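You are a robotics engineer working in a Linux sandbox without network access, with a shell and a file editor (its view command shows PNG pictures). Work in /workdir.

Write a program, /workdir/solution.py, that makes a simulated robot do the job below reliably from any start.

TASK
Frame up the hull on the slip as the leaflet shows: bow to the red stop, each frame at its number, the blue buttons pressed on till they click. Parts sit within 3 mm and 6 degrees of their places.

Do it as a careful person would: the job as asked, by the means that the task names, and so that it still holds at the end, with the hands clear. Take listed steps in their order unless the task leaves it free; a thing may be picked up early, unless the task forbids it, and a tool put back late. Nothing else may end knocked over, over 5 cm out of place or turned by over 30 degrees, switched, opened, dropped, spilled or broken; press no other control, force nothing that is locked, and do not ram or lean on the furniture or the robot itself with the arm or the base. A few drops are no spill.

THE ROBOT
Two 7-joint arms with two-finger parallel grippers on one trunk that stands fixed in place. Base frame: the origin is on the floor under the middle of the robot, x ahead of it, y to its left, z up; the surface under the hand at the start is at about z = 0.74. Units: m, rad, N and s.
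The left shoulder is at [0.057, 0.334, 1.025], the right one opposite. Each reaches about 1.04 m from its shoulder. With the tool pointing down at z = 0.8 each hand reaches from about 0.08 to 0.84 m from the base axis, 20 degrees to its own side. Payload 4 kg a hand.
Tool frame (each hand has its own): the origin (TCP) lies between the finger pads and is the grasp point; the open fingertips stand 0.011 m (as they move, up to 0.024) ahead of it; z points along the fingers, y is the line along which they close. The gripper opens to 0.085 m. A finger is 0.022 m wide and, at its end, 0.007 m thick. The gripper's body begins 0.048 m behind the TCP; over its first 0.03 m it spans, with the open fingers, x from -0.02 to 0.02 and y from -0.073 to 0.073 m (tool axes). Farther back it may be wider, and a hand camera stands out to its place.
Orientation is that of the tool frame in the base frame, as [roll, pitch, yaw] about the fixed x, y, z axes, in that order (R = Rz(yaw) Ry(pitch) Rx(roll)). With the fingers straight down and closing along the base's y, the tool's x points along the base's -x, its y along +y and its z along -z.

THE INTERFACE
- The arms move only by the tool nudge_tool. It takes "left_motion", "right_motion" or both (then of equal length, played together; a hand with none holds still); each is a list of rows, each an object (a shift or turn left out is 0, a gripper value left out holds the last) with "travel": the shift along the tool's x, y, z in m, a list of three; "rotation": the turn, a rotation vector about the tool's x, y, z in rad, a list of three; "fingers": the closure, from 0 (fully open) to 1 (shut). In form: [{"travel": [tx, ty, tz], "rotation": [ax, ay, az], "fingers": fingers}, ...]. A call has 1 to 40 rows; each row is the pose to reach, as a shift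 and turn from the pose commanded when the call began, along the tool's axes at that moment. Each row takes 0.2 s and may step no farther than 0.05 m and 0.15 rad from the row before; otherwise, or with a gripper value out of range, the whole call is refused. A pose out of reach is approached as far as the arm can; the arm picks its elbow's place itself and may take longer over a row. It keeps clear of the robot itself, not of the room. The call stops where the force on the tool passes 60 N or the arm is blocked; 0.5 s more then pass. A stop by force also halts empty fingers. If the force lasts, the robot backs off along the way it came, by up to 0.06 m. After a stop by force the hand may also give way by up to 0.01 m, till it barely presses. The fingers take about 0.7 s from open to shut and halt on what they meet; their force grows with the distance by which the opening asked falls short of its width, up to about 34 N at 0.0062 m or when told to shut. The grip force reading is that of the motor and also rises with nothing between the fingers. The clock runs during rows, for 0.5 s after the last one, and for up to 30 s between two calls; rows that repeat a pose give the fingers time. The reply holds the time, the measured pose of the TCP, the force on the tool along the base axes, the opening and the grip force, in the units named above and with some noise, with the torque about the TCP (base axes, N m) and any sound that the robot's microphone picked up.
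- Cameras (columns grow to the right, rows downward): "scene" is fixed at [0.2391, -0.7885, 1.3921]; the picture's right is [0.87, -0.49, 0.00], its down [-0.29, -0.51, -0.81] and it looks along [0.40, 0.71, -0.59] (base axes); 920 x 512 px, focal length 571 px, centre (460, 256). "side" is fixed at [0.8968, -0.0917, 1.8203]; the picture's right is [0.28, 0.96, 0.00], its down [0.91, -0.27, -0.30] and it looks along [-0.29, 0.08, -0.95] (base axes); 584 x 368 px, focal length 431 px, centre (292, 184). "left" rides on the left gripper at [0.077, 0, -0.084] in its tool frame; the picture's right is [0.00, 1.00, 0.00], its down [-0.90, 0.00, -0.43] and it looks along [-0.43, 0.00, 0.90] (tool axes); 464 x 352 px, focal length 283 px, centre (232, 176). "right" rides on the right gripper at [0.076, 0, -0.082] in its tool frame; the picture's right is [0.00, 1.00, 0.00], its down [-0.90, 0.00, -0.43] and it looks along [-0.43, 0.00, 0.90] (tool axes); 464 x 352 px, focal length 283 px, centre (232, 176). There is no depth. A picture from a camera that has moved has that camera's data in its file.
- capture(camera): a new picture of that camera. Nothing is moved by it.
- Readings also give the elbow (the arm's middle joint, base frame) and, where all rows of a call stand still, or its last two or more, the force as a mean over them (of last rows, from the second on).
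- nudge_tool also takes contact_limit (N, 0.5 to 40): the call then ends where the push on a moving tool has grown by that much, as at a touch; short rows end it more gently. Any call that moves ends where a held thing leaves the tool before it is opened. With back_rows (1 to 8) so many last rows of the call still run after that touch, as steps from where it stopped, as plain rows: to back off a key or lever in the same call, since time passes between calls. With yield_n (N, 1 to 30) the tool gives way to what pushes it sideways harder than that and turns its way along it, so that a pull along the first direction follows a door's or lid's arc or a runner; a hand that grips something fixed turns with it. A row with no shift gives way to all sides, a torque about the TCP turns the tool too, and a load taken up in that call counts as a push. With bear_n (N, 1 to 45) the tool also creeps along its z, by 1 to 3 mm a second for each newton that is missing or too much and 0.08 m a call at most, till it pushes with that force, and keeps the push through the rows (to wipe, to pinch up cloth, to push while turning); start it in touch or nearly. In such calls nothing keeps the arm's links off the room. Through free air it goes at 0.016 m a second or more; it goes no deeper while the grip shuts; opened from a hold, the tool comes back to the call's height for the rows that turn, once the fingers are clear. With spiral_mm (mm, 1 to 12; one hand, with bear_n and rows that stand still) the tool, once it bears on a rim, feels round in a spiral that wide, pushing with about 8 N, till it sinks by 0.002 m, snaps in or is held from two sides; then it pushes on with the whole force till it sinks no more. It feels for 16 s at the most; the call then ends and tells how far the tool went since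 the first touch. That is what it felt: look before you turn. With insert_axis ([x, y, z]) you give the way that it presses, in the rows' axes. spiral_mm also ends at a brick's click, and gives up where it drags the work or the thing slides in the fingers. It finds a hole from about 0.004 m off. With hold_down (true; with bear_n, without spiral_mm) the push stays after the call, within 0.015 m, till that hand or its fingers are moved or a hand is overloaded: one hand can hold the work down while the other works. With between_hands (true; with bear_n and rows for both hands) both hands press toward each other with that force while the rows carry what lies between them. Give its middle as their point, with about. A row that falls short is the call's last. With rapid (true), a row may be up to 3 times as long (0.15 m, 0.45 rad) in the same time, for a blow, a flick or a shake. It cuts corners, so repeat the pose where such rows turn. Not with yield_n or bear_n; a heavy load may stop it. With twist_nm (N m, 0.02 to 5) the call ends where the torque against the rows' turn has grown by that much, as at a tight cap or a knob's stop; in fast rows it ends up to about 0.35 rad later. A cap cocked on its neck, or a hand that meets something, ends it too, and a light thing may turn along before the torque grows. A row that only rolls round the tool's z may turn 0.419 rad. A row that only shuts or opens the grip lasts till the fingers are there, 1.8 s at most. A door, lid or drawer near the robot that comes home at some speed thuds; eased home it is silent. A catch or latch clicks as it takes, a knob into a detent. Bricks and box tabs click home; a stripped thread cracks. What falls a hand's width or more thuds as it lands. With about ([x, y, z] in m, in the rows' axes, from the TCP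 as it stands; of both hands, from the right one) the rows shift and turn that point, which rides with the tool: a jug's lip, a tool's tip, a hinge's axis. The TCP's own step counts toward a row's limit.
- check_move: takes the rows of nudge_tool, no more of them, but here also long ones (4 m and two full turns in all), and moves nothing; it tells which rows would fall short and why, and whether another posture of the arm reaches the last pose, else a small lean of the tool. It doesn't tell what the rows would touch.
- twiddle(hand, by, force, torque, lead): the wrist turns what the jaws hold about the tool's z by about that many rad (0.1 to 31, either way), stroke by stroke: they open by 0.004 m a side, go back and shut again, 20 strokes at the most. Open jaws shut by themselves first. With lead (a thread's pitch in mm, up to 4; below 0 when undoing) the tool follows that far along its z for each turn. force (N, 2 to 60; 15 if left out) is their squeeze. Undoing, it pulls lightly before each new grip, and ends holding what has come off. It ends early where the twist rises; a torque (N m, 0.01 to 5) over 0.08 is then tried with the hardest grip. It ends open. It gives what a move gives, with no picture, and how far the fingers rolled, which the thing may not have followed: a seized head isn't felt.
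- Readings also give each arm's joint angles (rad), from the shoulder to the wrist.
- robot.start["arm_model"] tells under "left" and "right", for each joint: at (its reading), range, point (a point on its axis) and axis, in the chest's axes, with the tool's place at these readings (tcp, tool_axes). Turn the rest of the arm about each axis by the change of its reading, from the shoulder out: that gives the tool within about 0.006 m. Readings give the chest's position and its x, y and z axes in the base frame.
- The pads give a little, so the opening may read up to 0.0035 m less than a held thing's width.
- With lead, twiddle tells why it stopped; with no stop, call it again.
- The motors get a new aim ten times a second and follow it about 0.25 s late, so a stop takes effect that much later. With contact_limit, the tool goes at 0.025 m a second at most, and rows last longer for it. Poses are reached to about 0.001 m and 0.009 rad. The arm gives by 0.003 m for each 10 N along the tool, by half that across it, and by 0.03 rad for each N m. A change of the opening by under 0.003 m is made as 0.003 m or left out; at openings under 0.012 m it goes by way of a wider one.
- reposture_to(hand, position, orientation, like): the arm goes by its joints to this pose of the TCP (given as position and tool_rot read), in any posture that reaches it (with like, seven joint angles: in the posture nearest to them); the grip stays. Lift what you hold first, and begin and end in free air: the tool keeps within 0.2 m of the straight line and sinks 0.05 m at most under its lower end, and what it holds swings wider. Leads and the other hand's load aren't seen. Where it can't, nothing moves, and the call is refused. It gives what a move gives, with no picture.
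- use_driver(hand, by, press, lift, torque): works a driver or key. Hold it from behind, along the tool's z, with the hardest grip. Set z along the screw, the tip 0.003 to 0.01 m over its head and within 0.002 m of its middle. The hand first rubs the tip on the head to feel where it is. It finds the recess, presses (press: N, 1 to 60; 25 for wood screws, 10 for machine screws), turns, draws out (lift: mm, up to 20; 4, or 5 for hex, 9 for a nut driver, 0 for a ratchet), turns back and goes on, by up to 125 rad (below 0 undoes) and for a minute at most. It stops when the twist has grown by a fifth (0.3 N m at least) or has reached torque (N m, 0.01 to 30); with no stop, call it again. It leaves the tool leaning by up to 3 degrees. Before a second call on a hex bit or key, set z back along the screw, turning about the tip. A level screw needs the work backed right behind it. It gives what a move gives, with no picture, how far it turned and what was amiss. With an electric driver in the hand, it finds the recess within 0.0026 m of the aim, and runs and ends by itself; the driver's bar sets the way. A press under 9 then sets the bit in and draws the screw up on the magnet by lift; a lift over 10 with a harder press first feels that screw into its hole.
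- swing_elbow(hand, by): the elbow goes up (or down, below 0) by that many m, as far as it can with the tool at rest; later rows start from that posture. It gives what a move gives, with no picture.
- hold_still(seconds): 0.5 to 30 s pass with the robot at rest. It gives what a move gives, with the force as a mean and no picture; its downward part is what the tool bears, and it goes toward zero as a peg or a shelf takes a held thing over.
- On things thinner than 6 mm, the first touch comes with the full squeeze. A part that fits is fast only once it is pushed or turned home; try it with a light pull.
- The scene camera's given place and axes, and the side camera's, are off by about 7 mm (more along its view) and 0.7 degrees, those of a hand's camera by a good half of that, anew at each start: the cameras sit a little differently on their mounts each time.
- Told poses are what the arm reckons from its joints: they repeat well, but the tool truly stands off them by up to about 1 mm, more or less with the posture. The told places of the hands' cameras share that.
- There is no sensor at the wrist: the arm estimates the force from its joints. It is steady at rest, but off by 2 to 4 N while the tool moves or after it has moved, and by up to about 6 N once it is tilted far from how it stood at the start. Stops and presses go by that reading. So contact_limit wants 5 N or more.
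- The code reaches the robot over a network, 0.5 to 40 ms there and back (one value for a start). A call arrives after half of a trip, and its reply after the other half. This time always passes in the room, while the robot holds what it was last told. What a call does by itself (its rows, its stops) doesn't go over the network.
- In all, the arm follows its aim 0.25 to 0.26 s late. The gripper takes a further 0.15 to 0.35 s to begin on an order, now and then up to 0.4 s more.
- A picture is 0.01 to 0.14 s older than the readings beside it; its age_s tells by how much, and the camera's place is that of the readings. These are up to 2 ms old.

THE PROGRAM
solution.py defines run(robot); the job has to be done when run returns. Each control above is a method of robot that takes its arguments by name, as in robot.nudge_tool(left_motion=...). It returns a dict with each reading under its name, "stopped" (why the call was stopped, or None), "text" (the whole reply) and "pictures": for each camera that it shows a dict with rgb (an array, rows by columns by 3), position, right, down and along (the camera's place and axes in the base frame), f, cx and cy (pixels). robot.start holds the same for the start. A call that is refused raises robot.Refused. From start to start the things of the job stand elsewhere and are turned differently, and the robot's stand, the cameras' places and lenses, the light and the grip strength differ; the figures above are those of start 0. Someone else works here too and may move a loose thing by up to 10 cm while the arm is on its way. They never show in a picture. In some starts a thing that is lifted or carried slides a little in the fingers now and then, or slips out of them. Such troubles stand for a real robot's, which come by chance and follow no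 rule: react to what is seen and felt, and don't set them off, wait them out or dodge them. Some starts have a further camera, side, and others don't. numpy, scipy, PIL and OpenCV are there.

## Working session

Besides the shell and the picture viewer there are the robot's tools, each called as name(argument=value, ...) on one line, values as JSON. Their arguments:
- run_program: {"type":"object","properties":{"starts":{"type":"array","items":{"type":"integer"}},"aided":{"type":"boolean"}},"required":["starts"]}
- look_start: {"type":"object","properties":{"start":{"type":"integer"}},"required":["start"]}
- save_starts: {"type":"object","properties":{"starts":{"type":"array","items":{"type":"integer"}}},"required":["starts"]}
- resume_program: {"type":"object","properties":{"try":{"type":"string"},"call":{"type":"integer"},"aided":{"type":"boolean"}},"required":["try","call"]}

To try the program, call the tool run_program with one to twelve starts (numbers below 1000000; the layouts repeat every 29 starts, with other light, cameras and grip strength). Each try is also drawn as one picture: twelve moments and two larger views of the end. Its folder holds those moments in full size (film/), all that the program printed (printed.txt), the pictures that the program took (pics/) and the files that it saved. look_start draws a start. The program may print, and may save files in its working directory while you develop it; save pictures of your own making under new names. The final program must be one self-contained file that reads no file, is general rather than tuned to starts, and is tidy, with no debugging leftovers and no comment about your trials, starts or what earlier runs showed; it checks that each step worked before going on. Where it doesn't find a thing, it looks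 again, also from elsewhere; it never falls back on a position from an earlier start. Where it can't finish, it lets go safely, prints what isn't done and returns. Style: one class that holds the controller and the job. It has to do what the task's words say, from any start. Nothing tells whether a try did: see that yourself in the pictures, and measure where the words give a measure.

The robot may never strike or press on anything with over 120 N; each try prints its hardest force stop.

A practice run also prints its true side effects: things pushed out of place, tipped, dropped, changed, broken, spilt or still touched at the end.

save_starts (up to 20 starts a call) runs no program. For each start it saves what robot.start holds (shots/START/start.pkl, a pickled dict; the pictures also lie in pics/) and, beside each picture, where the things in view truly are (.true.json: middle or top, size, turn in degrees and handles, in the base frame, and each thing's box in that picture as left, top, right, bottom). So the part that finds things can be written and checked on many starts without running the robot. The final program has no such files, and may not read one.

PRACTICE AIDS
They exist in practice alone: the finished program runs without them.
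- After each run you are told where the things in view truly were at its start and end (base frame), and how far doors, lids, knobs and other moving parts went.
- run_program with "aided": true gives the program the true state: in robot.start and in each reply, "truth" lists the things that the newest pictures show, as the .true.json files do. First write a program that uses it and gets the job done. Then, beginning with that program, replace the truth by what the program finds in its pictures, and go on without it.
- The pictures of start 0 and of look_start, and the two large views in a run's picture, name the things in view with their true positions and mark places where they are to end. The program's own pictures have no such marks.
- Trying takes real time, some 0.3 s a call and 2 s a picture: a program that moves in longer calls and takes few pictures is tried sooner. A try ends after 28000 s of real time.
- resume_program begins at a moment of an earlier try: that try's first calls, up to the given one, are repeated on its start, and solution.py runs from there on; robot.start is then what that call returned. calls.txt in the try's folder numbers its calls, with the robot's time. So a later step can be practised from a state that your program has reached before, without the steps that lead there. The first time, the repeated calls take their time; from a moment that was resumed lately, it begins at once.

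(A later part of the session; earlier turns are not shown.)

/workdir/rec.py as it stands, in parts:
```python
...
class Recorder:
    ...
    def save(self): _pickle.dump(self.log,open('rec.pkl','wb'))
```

```bash
cd /workdir && wc -l src/* && cat src/g_robot.py | sed -n 1,420p
```

```text
    85 src/a_head.py
   273 src/b_shapes.py
   219 src/c_fit.py
   265 src/d_find.py
    67 src/e_kin.py
   122 src/f_plan.py
  1248 src/g_robot.py
  2279 total

# ---------------------------------------------------------------- the robot and its job

CLEARANCE = 0.135
ARM_WIDTH = 0.09
HOVER = 0.02
RELEASE = 7 * MM
SEEN = 0.38
SURE = 0.5
RISKY = 1.5
TRIES = 14
TRACE = False  # DEV


def other(hand):
    return "right" if hand == "left" else "left"


def side_of(hand):
    return 1 if hand == "left" else -1


def distinct(things):
    return list({id(thing): thing for thing in things}.values())


def matching(holds, others):
    """The pairs of holds that have the same hand in the same grasp."""
    return [(a, b) for a in holds for b in others if a.hand == b.hand and a.grasp is b.grasp]


def supposed(shape, T):
    """A thing of that shape that may be at rest at that pose."""
    return Record(shape=shape, T=T, holder=None)


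def approach(tool, gap):
    """The hand at a pose and on its way down to it."""
    return [body for height in (0, 0.02, 0.05) for body in hand_bodies(backed_off(tool, height), gap)]


class Shipwright:
    """Moves the arms, keeps track of the parts and builds the hull.

    A step that goes wrong raises RuntimeError; the job then clears the hands, looks again and goes on.
    """

    def __init__(self, robot):
        self.robot = robot
        self.reading = robot.start
        self.arms = {hand: arm_model(robot.start, hand) for hand in HANDS}
        self.mounts = {hand: Record(T=inverse(self.tool(hand)) @ make_view(robot.start["pictures"][hand]).told)
                       for hand in HANDS}
        self.parts = kit()
        self.keel = self.parts[0]
        self.slip = Record(name="slip", shape=SLIP, T=None, holder=None)
        self.mat = Record(name="mat", shape=MAT, T=pose((0.5, 0, 0.74 + MAT_THICKNESS * MM)), holder=None)
        self.leaflet = Record(T=pose((0.75, 0, 0.74)))
        self.bare = np.zeros(GRID.shape[:2], np.uint8)
        self.doubtful = []
        self.barred = []
        self.clicks = 0

    # ------------------------------------------------------------ what is where

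    def tool(self, hand):
        turn = Rotation.from_euler("xyz", self.reading[hand + "_tool_rot"])
        return pose(self.reading[hand + "_position"], turn.as_rotvec())

    def gap(self, hand):
        return float(np.clip(self.reading[hand + "_finger_gap"], 0, OPEN))

    def joints(self, hand):
        return np.array(self.reading[hand + "_joint angles"])

    @property
    def level(self):
        return self.mat.T[2, 3]

    def things(self):
        return [thing for thing in (self.mat, self.slip, *self.parts) if thing.T is not None]

    def hull(self):
        return [self.slip, *(part for part in self.parts if part.holder in ("slip", "keel"))]

    def held(self, hand):
        return [part for part in self.parts if part.holder == hand]

    def carriers(self, holder):
        """The things under a part, from the table up."""
        return {"slip": [self.slip], "keel": [self.slip, self.keel]}.get(holder, [])

    def holder_pose(self, holder):
        return self.tool(holder) if holder in HANDS else chain_pose(self.carriers(holder))

    def where(self, thing):
        return self.holder_pose(thing.holder) @ thing.T

    def middle(self, thing):
        return apply(self.where(thing), thing.shape.middle)

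    def give(self, part, holder):
        part.T, part.holder = inverse(self.holder_pose(holder)) @ self.where(part), holder

    def forget(self, part):
        if part.T is not None:
            part.near = self.middle(part)
        part.T = part.holder = None

    def lose(self, part, why):
        self.forget(part)
        raise RuntimeError(why)

    def goal(self, part):
        """Where the part is to go: the keel into the groove, all else onto the keel as it stands."""
        return self.slip.T @ part.seat if part is self.keel else self.where(self.keel) @ part.seat

    def obstacles(self, *but):
        """The things at rest on the mat and the table, and the wall at the table's left end."""
        things = [thing for thing in self.things()[1:] if thing.holder not in HANDS and id(thing) not in map(id, but)]
        return [(thing.shape, self.where(thing)) for thing in things] + [(LEAFLET, self.leaflet.T), (WALL, self.mat.T)]

    def on_mat(self, points, margin):
        return (np.abs(apply(inverse(self.mat.T), points)[..., :2]) < MAT_HALF * MM + margin).all(-1)

    def on_table(self, points):
        """Whether points are surely on the table, whose edges lie close to the mat but for its far side."""
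        return self.on_mat(points, 0) | self.on_mat(points - 0.25 * X, 0)

    def floor(self, points):
        return self.level - MAT_THICKNESS * MM * ~self.on_mat(points, 2 * MM)

    def parking(self, hand):
        return upright_tool([0.36, min(side_of(hand) * 0.56, self.mat.T[1, 3] + 0.57), 1.02], 0)

    def carried(self, hand, tool):
        return hand_bodies(tool, self.gap(hand)) + [(part.shape, tool @ part.T) for part in self.held(hand)]

    def aloft(self, tool, bodies):
        """The tool's pose raised till these bodies clear all on the table."""
        return raised(tool, max(0, self.level + CLEARANCE - lowest(bodies)))

    # ------------------------------------------------------------ moving

    def call(self, control, **arguments):
        """Runs a control and tells whether it was stopped. Counts clicks and notices a part that has slipped out."""
        self.reading = getattr(self.robot, control)(**arguments)
        note(control, self.reading["stopped"], self.reading.get("heard", ""))  # DEV
        self.clicks += "snap" in str(self.reading.get("heard"))
        stopped = self.reading["stopped"]
        if "left the tool" in str(stopped):
            self.reading = self.robot.hold_still(seconds=1)
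        for hand in HANDS:
            for part in self.held(hand):
                if self.gap(hand) < 0.7 * part.grasp.width - 1.8 * MM:
                    self.forget(part)
                    self.fingers(hand, self.gap(hand) + 0.012)
                    raise RuntimeError("it slipped out of the fingers")
        return bool(stopped)

    def follow(self, hand, waypoints, **options):
        steps = [offset(self.tool(hand), waypoint) for waypoint in (*waypoints, waypoints[-1])]
        rows = [{"travel": list(step[:3]), "rotation": list(step[3:])} for step in steps]
        return self.call("nudge_tool", **{hand + "_motion": rows}, **options)

    def move(self, hand, target, guard=None, step=0.04):
        """Moves straight to the target. With a guard (N) it ends at a touch."""
        start = self.tool(hand)
        way = between(start, target, max(step, np.linalg.norm((target - start)[:3, 3]) / 38))
        return self.follow(hand, way, **({"contact_limit": guard} if guard else {}))

    def settle(self, hand, target):
        """Moves as near to the target as the arm's steps allow."""
        for _ in range(3):
            shift, turn = (target - self.tool(hand))[:3, 3], offset(self.tool(hand), target)[3:]
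            if np.linalg.norm(shift[:2]) < 0.55 * MM and abs(shift[2]) < 1.5 * MM and np.abs(turn).max() < 0.006:
                return
            if self.move(hand, target):
                raise RuntimeError("the arm was stopped")

    def fingers(self, hand, gap):
        if abs(gap - self.gap(hand)) > 1 * MM:
            self.call("nudge_tool", **{hand + "_motion": [{"fingers": float(1 - gap / OPEN)}] * 2})

    def rise(self, hand):
        tool = self.tool(hand)
        above = self.aloft(tool, self.carried(hand, tool))
        if above[2, 3] > tool[2, 3] + 5 * MM and self.move(hand, above, step=0.025):
            raise RuntimeError("the arm was stopped on its way up")

    def is_free(self, hand, joints, margin=12 * MM):
        """Whether the arm, its hand and its load are clear of everything in this posture."""
        bodies, second = self.carried(hand, forward(self.arms[hand], joints)[0]), other(hand)
        return (lowest(bodies) > self.level + 0.05
                and self.arms_apart(hand, joints, self.joints(second)) > ARM_WIDTH + 3 * margin
                and not clash(bodies, self.obstacles() + self.carried(second, self.tool(second)), margin))

    def arms_apart(self, hand, joints, other_joints):
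        return apart(arm_line(self.arms[hand], joints), arm_line(self.arms[other(hand)], other_joints))

    def route(self, hand, target, margin=12 * MM):
        """Poses with postures that lead to the target by free swings of the joints, or None."""
        if any(np.abs(target - tool).max() < 0.03 for tool in self.barred):
            return None
        detours, outward = [[]], side_of(hand) * 0.12
        for shift in ((-0.08, 0, 0.03), (0, 0, 0.08), (-0.16, 0, 0.08), (0.08, 0, 0.08), (0, outward, 0.05)):
            ends = [pose(shift) @ end for end in (self.tool(hand), target)]
            detours += [ends[:1], ends[1:], ends]
        for detour in detours:
            stops = [(tool, posture(self.arms[hand], tool)) for tool in (*detour, target)]
            corners = [self.joints(hand), *(joints for _, joints in stops)]
            if all(joints is not None for joints in corners):
                way = np.vstack([swing(start, end) for start, end in zip(corners, corners[1:])])
                if all(self.is_free(hand, joints, margin) for joints in way):
                    return stops
        return None

    def travel(self, hand, target):
        """Takes the hand up and over to a pose in free air."""
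        self.rise(hand)
        stops = self.route(hand, target) or self.route(hand, target, 3 * MM)
        if stops is None:
            raise RuntimeError(f"the {hand} arm has no free way")
        for tool, joints in stops:
            self.swing_to(hand, tool, joints)

    def swing_to(self, hand, tool, joints, splits=3):
        """Swings the joints to this posture; a swing that is refused is made in halves."""
        place, angles = list(tool[:3, 3]), list(Rotation.from_matrix(tool[:3, :3]).as_euler("xyz"))
        try:
            if self.call("reposture_to", hand=hand, position=place, orientation=angles, like=list(joints)):
                self.barred += [tool] * ("force" in str(self.reading["stopped"]))
                raise RuntimeError(f"the {hand} arm was stopped on its way")
        except self.robot.Refused:
            if not splits:
                raise
            note("split", splits)  # DEV
            halfway = (self.joints(hand) + joints) / 2
            self.swing_to(hand, forward(self.arms[hand], halfway)[0], halfway, splits - 1)
            self.swing_to(hand, tool, joints, splits - 1)

    def can_travel(self, hand, tool):
        joints = posture(self.arms[hand], tool)
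        return joints is not None and self.is_free(hand, joints) and self.route(hand, tool) is not None

    def park(self, hand):
        if np.linalg.norm((self.tool(hand) - self.parking(hand))[:3, 3]) > 0.02:
            self.travel(hand, self.parking(hand))

    def within_reach(self, hand, tool):
        """The tool's pose, shifted along the table as little as the arm needs."""
        outward = unit((tool[:3, 3] - self.arms[hand].points[1]) * (1, 1, 0))
        for shift in sorted(np.arange(-0.3, 0.2, 0.02), key=abs):
            if posture(self.arms[hand], pose(shift * outward) @ tool) is not None:
                return pose(shift * outward) @ tool
        return tool

    # ------------------------------------------------------------ seeing

    def look(self, hand):
        view = make_view(self.robot.capture(camera=hand)["pictures"][hand])
        view.hand, view.tool, view.other_tool = hand, Record(T=self.tool(hand)), self.tool(other(hand))
        view.chain = [back(self.mounts[hand]), back(view.tool)]
        view.gripper = gripper_shape(round(self.gap(hand), 4))
        view.covers = [(view.gripper, view.chain[:1])]
        view.covers += [(shape, view.chain + [T]) for shape, T in hand_bodies(view.other_tool, self.gap(other(hand)))]
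        view.covers.append((LEAFLET, view.chain + [self.leaflet]))
        view.hidden = hand_mask(view, view.covers[:1])
        return view

    def viewpoint(self, hand, target, azimuth, slant, distance):
        """The tool's pose that puts its camera at that vantage."""
        return vantage(target, azimuth, slant, distance) @ inverse(self.mounts[hand].T)

    def look_from(self, hand, tools, gap=OPEN):
        """Pictures from those of the poses that the arm can get to, as they are asked for."""
        self.park(other(hand))
        for tool in tools:
            self.rise(hand)
            if self.can_travel(hand, tool):
                self.travel(hand, tool)
                self.fingers(hand, gap)
                self.call("hold_still", seconds=0.5)
                yield self.look(hand)

    def chain(self, view, thing):
        if thing.holder == view.hand:
            return [view.chain[0], thing]
        return view.chain + ([view.other_tool] if thing.holder in HANDS else self.carriers(thing.holder)) + [thing]

    def sightings(self, views, things):
        def covers(view, thing):
            others = [cover for cover in self.things() if cover is not thing]
            return view.covers + [(cover.shape, self.chain(view, cover)) for cover in others]

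        return [sighting(view, thing.shape, self.chain(view, thing), covers(view, thing))
                for view in views for thing in things]

    def fit(self, views, thing, shift, yaw, reach, lift=1.0, tilt=0.7, ends=0.2):
        """Fits the pose of a thing at rest to the views, and tells how well they bear it out.
        It may be off by that shift and lift (mm), yaw and tilt (degrees), and by that reach in pixels.
        It counts against the fit if less than that share of the edges at its ends agree."""
        seen = self.sightings(views, self.hull() if thing is self.slip else [thing])
        up = np.abs(self.where(thing)[2, :3])
        loosen(thing, (1 - up) * shift + up * lift, (1 - up) * tilt + up * yaw)
        search(seen, [thing], reach)
        weakest = refine(seen, [thing])
        self.seen = seen  # DEV
        thing.weakest, thing.share = weakest, support(seen)  # DEV
        lone = len(views) > 3 and sum(support([one]) > 0.25 for one in seen) < 2
        return support(seen) - max(0, ends - weakest) - 0.15 * lone

    # ------------------------------------------------------------ finding things

    def overview(self, round_):
        """Pictures of the whole mat; each round looks from other places."""
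        spots = [[(0.10, 0.10, 0), (0.0, 0.13, -90), (-0.02, 0.52, 90)], [(-0.14, 0.03, -70), (0.05, 0.35, 0)],
                 [(0.10, 0.2, 60), (0.14, 0.42, 45)], [(-0.14, 0.25, 90), (-0.08, 0.3, -60)]][round_]
        views = []
        for hand in HANDS:
            side, camera = side_of(hand), pose(-self.mounts[hand].T[0, 3] * X)
            tools = [upright_tool(self.mat.T[:3, 3] + (x, side * y, 0.27), side * azimuth) @ camera
                     for x, y, azimuth in spots]
            views += self.look_from(hand, [self.within_reach(hand, tool) for tool in tools])
        return views

    def region(self, margin):
        """The near right and the far left corner of the mat with a margin."""
        return self.mat.T[:2, 3] + np.outer((-1, 1), MAT_HALF * MM + margin)

    def find_slip(self, views):
        """Finds the slip, with what stands on it. Each view offers places, and all views judge the likeliest."""
        def judge(T, judges):
            fits = []
            for view in judges:
                self.slip.T = T
                share = self.fit([view], self.slip, 5, 1.5, 10, 3, 0.3)
                seen = self.sightings([view], self.hull())
                fits.append((share, sum(len(visible_edges(one)) for one in seen), self.slip.T))
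            share = sum(share * count for share, count, _ in fits) / max(sum(count for _, count, _ in fits), 400)
            return share, max(fits, key=lambda one: one[0] * one[1])[2]

        before, level, offers = self.slip.T, self.level + BOARD * MM, []
        stops = np.vstack([blobs(view, view.stuff[..., RED], level + STOP[2], 0.024) for view in views])
        for view in views:
            claim(view, [])
            places = propose([view], [unexplained(view)], SLIP, pose(level * Z), *self.region(0.05), 2)
            for T, turn in itertools.product(places, (0, np.pi)):
                T = T @ pose(turn=turn * Z)
                off = apply(inverse(T), stops) - STOP
                off = off[(np.abs(off) < (0.15, 0.015, 0.01)).all(1)]
                offers.append(judge(T @ pose(np.median(off, axis=0) * X) if len(off) else T, [view]))
        found = [judge(T, views) for _, T in sorted(offers, key=lambda one: -one[0])[:4]]
        note("slip", np.round([f[0] for f in offers], 2), np.round([f[0] for f in found], 2))  # DEV
        share, self.slip.T = max([(SEEN, before), *found], key=lambda one: one[0])
        return share > SEEN

    def calibrate(self, views):
        """Finds how each camera sits on its hand, from the finger pads and from the slip seen from three sides."""
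        def pads(view):
            return sighting(view, view.gripper, view.chain[:1], keep=view.gripper.plain)

        close = []
        for hand in HANDS:
            for azimuth, gap in ((0, OPEN), (-65, 0.03), (65, 0.02)):
                tool = upright_tool(self.slip.T[:3, 3] + (-0.01, side_of(hand) * 0.06, CLEARANCE + 0.005), azimuth)
                close += self.look_from(hand, [self.within_reach(hand, tool)], gap)
            own = [pads(view) for view in views + close if view.hand == hand]
            search(own, [loosen(self.mounts[hand], 5, 0.5)], 24)
            refine(own, [self.mounts[hand]])
        if self.fit(close, self.slip, 4, 1, 14, 3, 0.1) < SURE and not self.find_slip(close):
            raise RuntimeError("the slip was lost from sight")
        self.slip.T = pose(self.slip.T[:3, 3], heading(self.slip.T[:, 0]) * Z)
        self.mat.T[2, 3] = self.slip.T[2, 3] - BOARD * MM
        views = views + close
        seen = self.sightings(views, [self.slip]) + [pads(view) for view in views]
        unknowns = [loosen(self.slip, 3, (0.002, 0.002, 1)), *self.mounts.values()]
        unknowns += [loosen(view.tool, 0.4, 0.12) for view in views]
        refine(seen, unknowns, (3, 2, 1.5, 1, 0.7, 0.6))
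        show("calibration", seen)  # DEV
        note("calibration", f"{support(seen):.2f}", self.slip.T[:3, 3], *(offset(m.expected, m.T) * 1e3 for m in self.mounts.values()))  # DEV
        self.mat.T[2, 3] = self.slip.T[2, 3] - BOARD * MM
        self.fit(views, self.mat, 5, 0.5, 10, 0.005, 0.001)
        note("mat", self.mat.T[:3, 3], turn_of(self.mat.T) / DEG)  # DEV
        for view in views:
            view.hidden = hand_mask(view, view.covers[:1])
        return views

    def rests(self, part, stray):
        """How a part may rest: its turn, the level under it, and how unsure its height and tilt are."""
        if "deck" in part.kind:
            return [(0 * X, self.level + height, 5, 6) for height in (0.008, 0, 0.02)[:3 if stray else 1]]
        levels = [self.level, self.level - MAT_THICKNESS * MM][:2 if stray else 1]
        flat = [90 * DEG * X, -90 * DEG * X][:2 if part is self.keel else 1] if stray else []
        return [(0 * X, level, 1, 0.7) for level in levels] + [(turn, level, 3, 2) for turn in flat for level in levels]

    def find_kind(self, views, group, stray, bar):
        """Finds as many as it can of these parts of one kind; frames are told apart by their outlines."""
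        for view in views:
            claim(view, self.sightings([view], self.things()))
        edges, found = [unexplained(view) for view in views], []
        region = self.region(0.12 if stray or "deck" in group[0].kind else -0.002)
        count = 12 * (1 + stray) if group[0].kind == "stringer" else 3 + len(group) // (1 + stray)
        for part in {id(part.shape): part for part in group}.values():
            for turn, level, lift, tilt in self.rests(part, stray):
                for T in propose(views, edges, part.shape, resting(part.shape, turn, level), *region, count):
                    trial = supposed(part.shape, T)
                    share = self.fit(views, trial, 4, 2.5, 10, lift, tilt)
                    if stray and share > 0.25:
                        share = self.fit(views, trial, (10, 2, 2), 1, 20, lift / 2, tilt / 2, ends=0.4)
                    found.append((share - self.doubt(trial), trial))
                    note("    ?", part.name, f"{trial.share:.2f} {trial.weakest:.2f}", self.middle(trial), np.round(turn_of(trial.T) / DEG, 1)) if trial.share > 0.3 and TRACE else 0  # DEV
        for share, trial in sorted(found, key=lambda one: -one[0]):
            waiting = [part for part in group if part.T is None and part.shape is trial.shape]
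            sure = share > bar if stray else share > SURE and not self.doubt(trial)
            if sure and waiting and not self.is_taken(trial):
                waiting[0].T = trial.T
                note("  found", waiting[0].name, f"{share:.2f}", self.middle(trial), np.round(turn_of(trial.T) / DEG, 1))  # DEV

    def blue_spots(self, view, level):
```

```bash
cd /workdir && python -c "
from PIL import Image
fs=['fit_0458_observe','fit_0465_observe','fit_0484_observe','fit_0503_observe']
ims=[Image.open('runs/022_start352/'+f+'.jpg') for f in fs]
print([i.size for i in ims])
w,h=ims[0].size
s=min(1,760/w)
o=Image.new('RGB',(int(w*s)*2,int(h*s)*2))
for k,i in enumerate(ims): o.paste(i.resize((int(w*s),int(h*s))),((k%2)*int(w*s),(k//2)*int(h*s)))
o.save('tmp/a.png')"
```

```text
[(960, 400), (960, 400), (960, 400), (960, 400)]
```

View /workdir/tmp/a.png

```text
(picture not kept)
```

```bash
cd /workdir && sed -n 420,850p src/g_robot.py
```

```text
    def blue_spots(self, view, level):
        """Where a view shows blue spots that may be buttons at that level, but for those drawn on the leaflet."""
        spots, camera = blobs(view, view.blue, level, 2 * BUTTON_RADIUS * MM), inverse(chain_pose(view.chain))[:3, 3]
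        drawn = blocked(LEAFLET, self.leaflet.T, spots + 0.015 * unit(spots - camera), camera)
        return spots[self.on_mat(spots, 0.15) & ~drawn]

    def find_buttons(self, views, group, heights=(4,)):
        """Finds the blue spots that several views agree on. How a button lies is seen later, from close by."""
        found = []
        for height in heights:
            spots = np.vstack([self.blue_spots(view, self.level + height * MM) for view in views])
            for near in np.linalg.norm(spots[:, None] - spots, axis=2) < 0.011:
                middle = spots[near].mean(0)
                in_slip = within(SLIP, apply(inverse(self.slip.T), middle[None]), 0.015 * (height < BOARD))[0]
                scatter = np.linalg.norm(spots[near].std(0)) / 0.005
                votes = near.sum() * (1 - 0.8 * in_slip) - scatter - 2 * self.sought_in_vain(BUTTON, middle)
                found.append((votes, supposed(BUTTON, pose(middle - BUTTON.middle))))
        for votes, trial in sorted(found, key=lambda one: -one[0]):
            waiting = [part for part in group if part.T is None]
            if waiting and not self.is_taken(trial) and (votes > 1.3 or len(heights) == 1):
                waiting[0].T = trial.T
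                note("  found", waiting[0].name, f"{votes:.1f}", self.middle(trial))  # DEV

    def find_tumbled(self, views, shape, spot):
        """Rated finds of a plate near that spot, however it lies. One that lies or stands squarely is the likelier,
        and so is a deck that shows its hatch."""
        for view in views:
            claim(view, self.sightings([view], self.things()))
        found, slack = [], 3 * MM / shape.radius / DEG
        for T in tumbled(views, shape, spot + (-0.13, -0.13, -0.03), spot + (0.13, 0.13, 0.11), 32):
            trial = supposed(shape, T)
            self.fit(views, trial, 3, slack, 12, 3, 5)
            found.append((self.fit(views, trial, 1, 1, 5, 1, 2, ends=0.3) - self.doubt(trial), trial))
            for level in (self.level, self.level - MAT_THICKNESS * MM):
                square = supposed(shape, resting(shape, levelled(trial.T), level, self.middle(trial)))
                if np.abs(apply(square.T, shape.corners) - apply(trial.T, shape.corners))[:, 2].max() < 5 * MM:
                    share = self.fit(views, square, 1.5, 1, 6, 0.4, 0.1, ends=0.3)
                    found.append((share - self.doubt(square) + 0.04, square))
        note("tumbled", np.round(sorted([one[0] for one in found])[::-1][:12], 2))  # DEV
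        hatch = 0.12 * (len(shape.solids) > 1)
        return [(share + hatch * (trial.T[2, 2] > 0), trial) for share, trial in found if not self.is_taken(trial)]

    def doubt(self, thing):
        """What speaks against a find: it is sunk in the mat or hangs beside it, or it was sought there in vain."""
        middle, height = self.middle(thing), lowest([(thing.shape, thing.T)]) - self.level
        if self.on_mat(apply(thing.T, thing.shape.corners), 0).all():
            unlikely = height < -3.5 * MM
        else:
            unlikely = height > -5.5 * MM and not self.on_mat(middle, 0)
        return 0.06 * (self.sought_in_vain(thing.shape, middle) + unlikely)

    def sought_in_vain(self, shape, middle):
        return sum(one is shape and np.linalg.norm(place - middle) < 0.03 for one, place in self.doubtful)

    def is_taken(self, trial):
        """Whether a known part is there."""
        for part in self.parts:
            if part.T is not None:
                shared = within(part.shape, apply(inverse(self.where(part)) @ trial.T, trial.shape.wire), MM).mean()
                alike = 0.5 < part.shape.radius / trial.shape.radius < 2 and part is not self.keel
                if shared > 0.35 or alike and np.linalg.norm(self.middle(part) - self.middle(trial)) < 0.008:
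                    return True
        return False

    def find_parts(self, views, bar=SEEN):
        self.bare |= green_map(views, self.level)
        for stray in (False, False, True):
            for kind in ("keel", "aft deck", "fore deck", "frame", "stringer"):
                group = [part for part in self.parts if part.kind == kind and part.T is None]
                if group:
                    self.find_kind(views, group, stray, bar)
        self.find_buttons(views, self.parts[-2:])

    def first_survey(self):
        start = [make_view(picture) for picture in self.robot.start["pictures"].values()]
        for view in start:
            view.chain = [inverse(view.told)]
        self.find_mat(start, [])
        for round_ in range(4):
            views = self.overview(round_)
            self.find_mat(views, start)
            if self.find_slip(views):
                views = self.calibrate(views)
                self.find_leaflet(views + start)
                return self.find_parts(views)
        raise RuntimeError("the slip was not found")

    def find_mat(self, views, farther_views):
        middle = middle_of_mat(views, self.level)
        if middle is not None:
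            self.mat.T = pose(middle)
        self.find_leaflet(views + farther_views)

    def find_leaflet(self, views):
        """Finds the leaflet, which leans on the table behind the mat."""
        self.leaflet.T = leaflet_pose(views, self.mat.T @ pose(np.array([MAT_HALF[0] + 60, 0, -MAT_THICKNESS]) * MM))
        note("leaflet", np.round(offset(self.mat.T, self.leaflet.T) * 1e3))  # DEV

    def survey(self, views, bar):
        """Finds the slip and the loose parts afresh."""
        for view in views:
            claim(view, [])
        if self.fit(views, self.slip, 2, 0.5, 5, 0.05, 0.002) < SEEN:
            self.find_slip(views[-4:])
        for part in self.parts:
            if part.holder is None:
                self.forget(part)
        self.find_parts(views, bar)

    def seek(self, part, spot):
        """Looks from all sides for a part that has fallen or been moved near that spot.
        Returns the rated finds of a plate."""
        spot, views = np.r_[spot[:2], self.level + 0.02], []
        for hand in sorted(HANDS, key=lambda hand: -side_of(hand) * spot[1]):
            if len(views) < 4:
                tools = [self.viewpoint(hand, spot, azimuth, 32, 0.32) for azimuth in (120, 60, 0, -60, -120, 180)]
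                views += self.look_from(hand, [self.within_reach(hand, tool) for tool in tools[::side_of(hand)]])
        snapshot(self, part, views, spot)  # DEV
        self.bare |= green_map(views, self.level)
        if views and part.kind == "button":
            self.find_buttons(views, [part], range(-4, 120, 8))
        self.last_views = views  # DEV
        return self.find_tumbled(views, part.shape, spot) if views and part.kind != "button" else []

    def locate(self, part):
        """Looks for a part near where it was last, all over the table, and ever farther around.
        The longer that takes, the less sure a find has to be."""
        views, found = [], [(0, None)]
        for round_, shift in enumerate((0 * X, 0.18 * Y, -0.18 * Y, 0.12 * X)):
            bar = SURE + (SEEN - SURE) * round_ / 3
            if part.T is None and part.near is not None:
                found += self.seek(part, part.near + shift)
                share, best = max(found, key=lambda one: one[0])
                if share > bar:
                    part.T = best.T
                    self.fit(self.last_views, part, 0.01, 0.01, 3, 0.01, 0.01); show("seek " + part.name, self.seen)  # DEV
                    note("  found", part.name, f"{share:.2f}", self.middle(part), np.round(part.T[2, :3], 2))  # DEV
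            if not self.choose(part):
                views += self.overview(round_)
                self.survey(views, bar)
            if self.choose(part):
                return
        raise RuntimeError("it was not found")

    def choose(self, part):
        """Lets a part change places with one of its shape that is easier to get; tells whether its place is known."""
        for twin in self.parts:
            if twin is not part and twin.shape is part.shape and twin.T is not None and twin.holder is None:
                if part.T is None or self.risk(part) > max(self.risk(twin), RISKY):
                    (part.T, part.near, part.tried), (twin.T, twin.near, twin.tried) = (
                        (one.T, one.near, one.tried) for one in (twin, part))
        return part.T is not None

    def confirm(self, part, share):
        if share < 0.8 * SEEN:
            self.doubtful.append((part.shape, self.middle(part)))
            self.lose(part, "it is not where it was")

    def examine(self, button):
        """Looks at a button from close by: whether it stands or lies, and which end has the hole."""
        middle = self.middle(button)
        hand = "left" if middle[1] > 0 else "right"
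        tools = [self.viewpoint(hand, middle, azimuth, 45, 0.22) for azimuth in (0, 70, -70, 125, -125, 35, -35)]
        views = list(itertools.islice(self.look_from(hand, tools), 3))
        if not views:
            self.confirm(button, 0)
        spots = np.vstack([self.blue_spots(view, middle[2]) for view in views])
        spots = spots[np.linalg.norm(spots - middle, axis=1) < 0.018]
        middle, found = np.median(spots, axis=0) if len(spots) else middle, []
        for turn in [np.eye(4), *(pose(turn=yaw * DEG * Z) @ pose(turn=90 * DEG * X) for yaw in range(0, 180, 45))]:
            button.T, button.holder = pose(middle) @ turn @ pose(-BUTTON.middle), None
            self.fit(views, button, 4, 15, 14, 5, 0.2)
            found.append((self.fit(views, button, 1.5, 5, 6, 1.5, 0.2), button.T))
        share, button.T = max(found, key=lambda one: one[0])
        self.fit(views, button, 0.01, 0.01, 3, 0.01, 0.01); show("examine", self.seen)  # DEV
        note("examine", np.round([f[0] for f in found], 2), self.middle(button), button.T[:3, 2])  # DEV
        shares = [self.fit([view], supposed(BUTTON, button.T), 0.3, 1, 3, 0.3, 0.1) for view in views]
        self.confirm(button, max([share, *sorted(shares)[-2:-1]]))
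        ends = [(*darkness_of_end(view, button.T, end), end) for view in views for end in (0, BUTTON_HEIGHT * MM)]
        _, darkness, height = max(ends)
        note("ends", np.round([end for end in ends if end[0] > 0.2], 2).tolist())  # DEV
        if (darkness > 0.3) != (height == 0):
            button.T = button.T @ turned(np.pi * X, BUTTON.middle)

    def identify(self, part, views):
        """Makes sure by its outline that this is the frame that it was taken for."""
        place, part.T, part.holder = self.where(part), None, None
        rivals = [frame for frame in self.parts if frame.kind == "frame" and frame.holder is None]
        shares = [self.fit(views, supposed(frame.shape, place), 2, 0.5, 5, 0.3, 0.1) for frame in rivals]
        best = rivals[np.argmax(np.add(shares, [0.03 * (frame is part) for frame in rivals]))]
        note("identify", *(f"{frame.name[-1]}:{share:.2f}" for frame, share in zip(rivals, shares)))  # DEV
        part.T, best.T = best.T, place
        if best is not part:
            raise RuntimeError(f"that was {best.name}")

    # ------------------------------------------------------------ planning

    def holds(self, part, at, grasps=None, hands=HANDS, slant=0.4):
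        """The ways in which an arm can hold the part at that pose and rise from there, with how awkward each is.
        The line along which the fingers close may rise by that slant."""
        found, parked = [], {hand: posture(self.arms[hand], self.parking(hand)) for hand in HANDS}
        for twin, grasp in itertools.product(part.shape.twins, part.grasps if grasps is None else grasps):
            tool = at @ twin @ grasp.T
            if tool[2, 2] > -0.45 or abs(tool[2, 1]) > slant:
                continue
            above = self.aloft(tool, hand_bodies(tool, 0) + [(part.shape, at)])
            for hand in hands:
                low = posture(self.arms[hand], tool)
                high = None if low is None else posture(self.arms[hand], above)
                if high is not None and self.arms_apart(hand, high, parked[other(hand)]) > ARM_WIDTH + 0.06:
                    cost = max(strain(low), strain(high)) + 2 * np.arccos(min(-tool[2, 2], 1)) + 3 * abs(tool[2, 1])
                    found.append(Record(hand=hand, grasp=grasp, twin=twin, at=at, tool=tool, joints=low, cost=cost,
                                        room={}))
        return found

    def over_floor(self, bodies):
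        points = wire_of(bodies)
        return (points[:, 2] > self.floor(points) - 0.8 * MM).all()

    def has_room(self, part, hold, gap, gone=()):
        """Whether the hand, opened so far, can come down to the part, if those other parts are gone."""
        if gap not in hold.room:
            hold.room[gap] = (self.over_floor(hand_bodies(hold.tool, gap))
                              and not clash(approach(hold.tool, gap), self.obstacles(part, *gone), 1.5 * MM))
        return hold.room[gap]

    def bare_around(self, part):
        """Over the grid: where the mat is bare, as seen or because the part lies right on it."""
        wire = apply(self.where(part), part.shape.wire)
        return self.bare | footprint([wire[wire[:, 2] < self.level + 0.007]])

    def clutter(self, points, bare):
        """About how many of the points are as low as the parts' stands, and over a piece of mat that is not bare."""
        points = points[(points[:, 2] < self.level + STAND_HEIGHT * MM) & self.on_mat(points, -5 * MM)]
        return np.sum(1 - at_grid(cv2.blur(np.float32(bare), (3, 3)), points))

    def takes(self, part, rescues, gone=()):
        """The holds that have room to take the part. Clutter under the fingers and a failed try are risks."""
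        found, bare = self.holds(part, self.where(part), rescues + part.grasps, slant=0.75), self.bare_around(part)
        found = [take for take in found if self.has_room(part, take, take.grasp.opening, gone)]
        for take in found:
            again = sum(np.abs(take.tool - tool).max() < 0.02 for tool in part.tried)
            beside = sum(np.linalg.norm((take.tool - tool)[:3, 3]) < 0.012 for tool in part.tried)
            clutter = self.clutter(apply(take.tool, gripper_shape(take.grasp.opening).wire), bare)
            take.risk = np.log1p(clutter) + 2 * again + 0.6 * beside
            take.cost += take.grasp.cost + take.risk
        return found

    def risk(self, part):
        return min((take.risk for take in self.takes(part, part.rescues)), default=np.inf)

    def pairs(self, part, takes, puts):
        """The pairs of holds by which one hand can take the part and put it, the easiest first."""
        def cost(pair):
            return pair[0].cost + 1.2 * pair[1].cost + 0.15 * np.abs(pair[0].joints - pair[1].joints).max()

        for take, put in sorted(matching(takes, puts), key=cost):
            if self.has_room(part, take, take.grasp.opening) and self.has_room(part, put, put.grasp.width + RELEASE):
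                yield take, put

    def plan_handover(self, part, takes, puts):
        """How one hand can take a plate and offer it to the other one in a grasp that seats it: the take,
        the offering hand's pose, the part's twin that the other hand holds, and that hand's put."""
        puts = [put for put in puts if self.has_room(part, put, put.grasp.width + RELEASE)]
        ways, refused = [], set()
        for take, put, twin in itertools.product(takes, puts, part.shape.twins):
            cosine = take.grasp.T[:3, 2] @ (twin @ put.grasp.T)[:3, 2]
            if take.hand != put.hand and -0.7 < cosine < 0.4:
                ways.append((take.cost + put.cost + put.grasp.cost + abs(cosine), take, put, twin))
        for _, take, put, twin in sorted(ways, key=lambda way: way[0]):
            giver, taker, key = take.grasp.T, twin @ put.grasp.T, (id(take.grasp), id(put.grasp), id(twin), take.hand)
            if key in refused:
                continue
            refused.add(key)
            line = [taker @ pose(-distance * Z) for distance in (0, 0.03, 0.09)]
            giving = hand_bodies(giver, take.grasp.opening)
            if any(clash(hand_bodies(tool, put.grasp.opening), giving, 4 * MM) for tool in line):
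                continue
            up, left = -unit(giver[:3, 2] + taker[:3, 2]), side_of(take.hand) * unit(taker[:3, 2] - giver[:3, 2])
            meeting, offers = pose_from_axes((giver + taker)[:3, 3] / 2, np.cross(left, up), left, up), []
            for x, yaw in itertools.product((0.45, 0.58), range(-60, 61, 30)):
                at = pose([x, 0, self.level + 0.22], yaw * DEG * Z) @ inverse(meeting)
                joints = [posture(self.arms[put.hand], at @ tool) for tool in line]
                joints.append(posture(self.arms[take.hand], at @ giver))
                if all(one is not None for one in joints):
                    offers.append((sum(map(strain, joints)) + abs(yaw) / 60, at @ giver))
            if offers:
                return take, min(offers, key=lambda one: one[0])[1], twin, put
        return None

    def room(self, part):
        """Over the grid: how far (up to 12 cells) it is to the nearest other thing, clutter or edge of the table."""
        taken = footprint([wire_of([body]) for body in self.obstacles(part)])
        free = (self.bare_around(part) | ~self.on_mat(GRID, 0)) * self.on_table(GRID) * (1 - taken)
        return cv2.distanceTransform(free.astype(np.uint8), cv2.DIST_L2, 3).clip(0, 12)

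    def blocker(self, part):
        """A loose part that has to go before this one can be taken safely, or None. None that it lies on."""
        def bears(one):
            touching = clash([(part.shape, part.T)], [(one.shape, one.T)], 2 * MM)
            return touching and self.middle(one)[2] < self.middle(part)[2]

        loose = [one for one in self.parts if one is not part and one.T is not None and one.holder is None]
        loose = [one for one in loose if not bears(one) and self.takes(one, [])]
        ways = []
        for take in self.takes(part, part.rescues, loose):
            hand = approach(take.tool, take.grasp.opening)
            blockers = [one for one in loose if clash(hand, [(one.shape, one.T)], 1.5 * MM)]
            if blockers and take.risk < RISKY:
                ways.append((take.cost + 3 * len(blockers), blockers[0]))
        return min(ways, key=lambda way: way[0], default=(0, None))[1]

    def shifts(self, part):
        """The shifts by which a plate can be pushed without running into anything, the shortest first."""
        bodies, bare = self.obstacles(part) + [(MAT, self.mat.T)], self.bare_around(part)
        wire = apply(part.T, part.shape.wire)

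        def overlaps(shift):
            inner = [within(shape, apply(inverse(T), wire + shift + 2 * MM * Z), 0).sum() for shape, T in bodies]
            return np.array([*inner, self.clutter(wire[wire[:, 2] < self.level + 0.007] + shift, bare) // 2])

        ways, allowed = list(COMPASS), overlaps(0 * X) + 10 * (overlaps(0 * X) > 0)
        for distance in np.arange(0.01, 0.27, 0.01):
            ways = [way for way in ways if (overlaps(distance * way) <= allowed).all()
                    and self.on_table(self.middle(part) + (distance + 0.03) * way)]
            yield from (distance * way for way in ways)

    def slides(self, part):
        """The shifts that bring a lying plate to where fingers have room at its edges, the shortest first."""
        obstacles, bare = self.obstacles(part), self.bare_around(part)
        flat = resting(part.shape, levelled(part.T), self.floor(self.middle(part)), self.middle(part))
        holds = [(flat @ twin @ grasp.T, grasp) for twin in part.shape.twins for grasp in part.rescues]
        holds = [(tool, grasp.opening) for tool, grasp in holds if tool[2, 2] < -0.99 and grasp.cost < 1.5]

        def will_do(tool, gap):
            bodies = hand_bodies(tool, gap)
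            return (self.over_floor(bodies) and self.clutter(wire_of(bodies[:1]), bare) < 1
                    and not clash(bodies, obstacles, 6 * MM) and self.hand_for([tool, raised(tool, CLEARANCE)]))

        for shift in self.shifts(part) if abs((part.T @ part.shape.solids[0].axes)[2, 2]) > 0.8 else ():
            drop = self.floor(self.middle(part) + shift) - self.floor(self.middle(part))
            if any(will_do(pose(shift + drop * Z) @ tool, gap) for tool, gap in holds):
                yield shift

    def shoves(self, part):
        """The shifts that bring a plate farthest into the open, the best first."""
        room, wire = self.room(part), apply(part.T, part.shape.wire)
        shifts = [max(np.linalg.norm(shift), 0.03) * unit(shift) for shift in self.shifts(part)]
        return sorted(shifts, key=lambda shift: 5 * np.linalg.norm(shift) - at_grid(room, wire + shift).mean())

    def hand_for(self, tools):
        """A hand that reaches all of these poses, or None."""
        hands = sorted(HANDS, key=lambda hand: -side_of(hand) * tools[0][1, 3])
        return next((hand for hand in hands if all(posture(self.arms[hand], tool) is not None for tool in tools)), None)

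    def pushers(self, part, shift):
        """Poses from which the back of the shut fingers meets a plate's rim squarely, upright or leaning for reach."""
        wire, way = apply(part.T, part.shape.wire), unit(shift)
        faces = [pose(turn=turn * DEG * Z)[:3, :3] @ way for turn in sorted(range(-30, 31, 5), key=abs)]
        for lean, aside in itertools.product((0, 25), (0, -12, 12, -24, 24)):
            tip = self.middle(part) + aside * MM * np.cross(Z, way)
            rim = wire[np.abs((wire - tip) @ np.cross(Z, way)) < 0.011]
            if len(rim) == 0:
                continue
            face = max(faces, key=lambda face: np.sum(rim @ face < np.min(rim @ face) + MM))
            rim = rim[rim @ face < np.min(rim @ face) + 3 * MM]
            tip = tip + ((rim[0] - tip) @ face - 0.018) / (way @ face) * way
            floor = self.floor(np.linspace(tip - 0.012 * way, tip + shift + 0.025 * way)).max()
            for depth, side in itertools.product((3, -1), (90, -90)):
                height = max(rim[:, 2].min() - depth * MM, floor + 0.4 * MM)
                tool = pose(tip, -lean * DEG * Y) @ upright_tool(fingertip(0) * Z, heading(face) / DEG + side)
                if height < rim[:, 2].max() - 2 * MM:
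                    yield raised(tool, height - lowest(hand_bodies(tool, 0)))

    def plan_push(self, part, shifts):
        """For the first of the shifts that can be made: the hand, the pose that it starts from, and its stroke."""
        bare, obstacles = self.bare_around(part), self.obstacles(part)
        for shift in shifts:
            stroke = shift + 0.016 * unit(shift)
            for tool in self.pushers(part, shift):
                tools = [tool, *between(tool, pose(stroke) @ tool, 0.008)]
                if (not any(np.linalg.norm((tool - tried)[:3, 3]) < 5 * MM for tried in part.tried)
                        and not clash(approach(tool, 0), [(part.shape, part.T), *obstacles], 1.5 * MM)
                        and all(self.clutter(wire_of(hand[:1]), bare) < 1 and not clash(hand, obstacles, 1.5 * MM)
                                for hand in (hand_bodies(one, 0) for one in tools))):
                    hand = self.hand_for([tool, tools[-1], raised(tool, CLEARANCE)])
                    if hand:
                        return hand, tool, stroke
        return None

    def free_places(self, part, turn):
        """Poses in which the part, turned so, rests on bare mat with room around it; near ones first."""
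        clear = cv2.erode(self.bare, np.ones((11, 11), np.uint8))
        spots = GRID[::10, ::10][clear[::10, ::10] > 0]
        spots = spots[self.on_mat(spots, -0.04)]
        near = (self.middle(part) + self.mat.T[:3, 3]) / 2
        for spot in sorted(spots, key=lambda spot: np.linalg.norm(spot - near)):
            for yaw in range(0, 360, 30):
                at = pose(spot, yaw * DEG * Z) @ resting(part.shape, turn, self.level)
                if at_grid(clear, apply(at, part.shape.wire)).all():
                    if not clash([(part.shape, at)], self.obstacles(part), 0.03):
                        yield at

    def plan_set_down(self, part, takes, puts):
        """How to take the part and set it down so that it can be seated from there, or else be turned on."""
        takes = [take for take in takes if any(take.grasp is grasp for grasp in part.grasps)]
        grasps, found, spare = distinct(take.grasp for take in takes), [], None
        for turn in (0 * X, 90 * DEG * X) if part.kind == "button" else (0 * X,):
            for at in itertools.islice(self.free_places(part, turn), 120 if takes else 0):
                first = next(self.pairs(part, takes, self.holds(part, at, grasps)), None)
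                second = first and next(self.pairs(part, self.holds(part, at), puts), None)
                spare = first or spare
                if second:
                    found.append((sum(hold.cost for hold in (*first, *second)), first))
                if len(found) == 6:
                    break
            if found:
                return min(found, key=lambda one: one[0])[1]
        return spare

    def watching_poses(self, hand, part):
        """Tool poses from which the free hand's camera sees the held part well, the best first."""
        at, covers = self.where(part), hand_bodies(self.tool(other(hand)), self.gap(other(hand))) + self.obstacles()
        target, points = self.middle(part) - part.depth / 3 * Z, apply(at, part.shape.points[::5])
        rated = []
        for azimuth, slant, distance in itertools.product(range(0, 360, 20), (55, 42), (0.27, 0.34)):
            camera = vantage(target, azimuth, slant, distance)
            facing = abs(at[:3, 1] @ camera[:3, 2]) if part.kind in ("keel", "frame", "stringer") else 0.7
            tool = camera @ inverse(self.mounts[hand].T)
            joints = posture(self.arms[hand], tool)
            if joints is None or facing < 0.3:
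```

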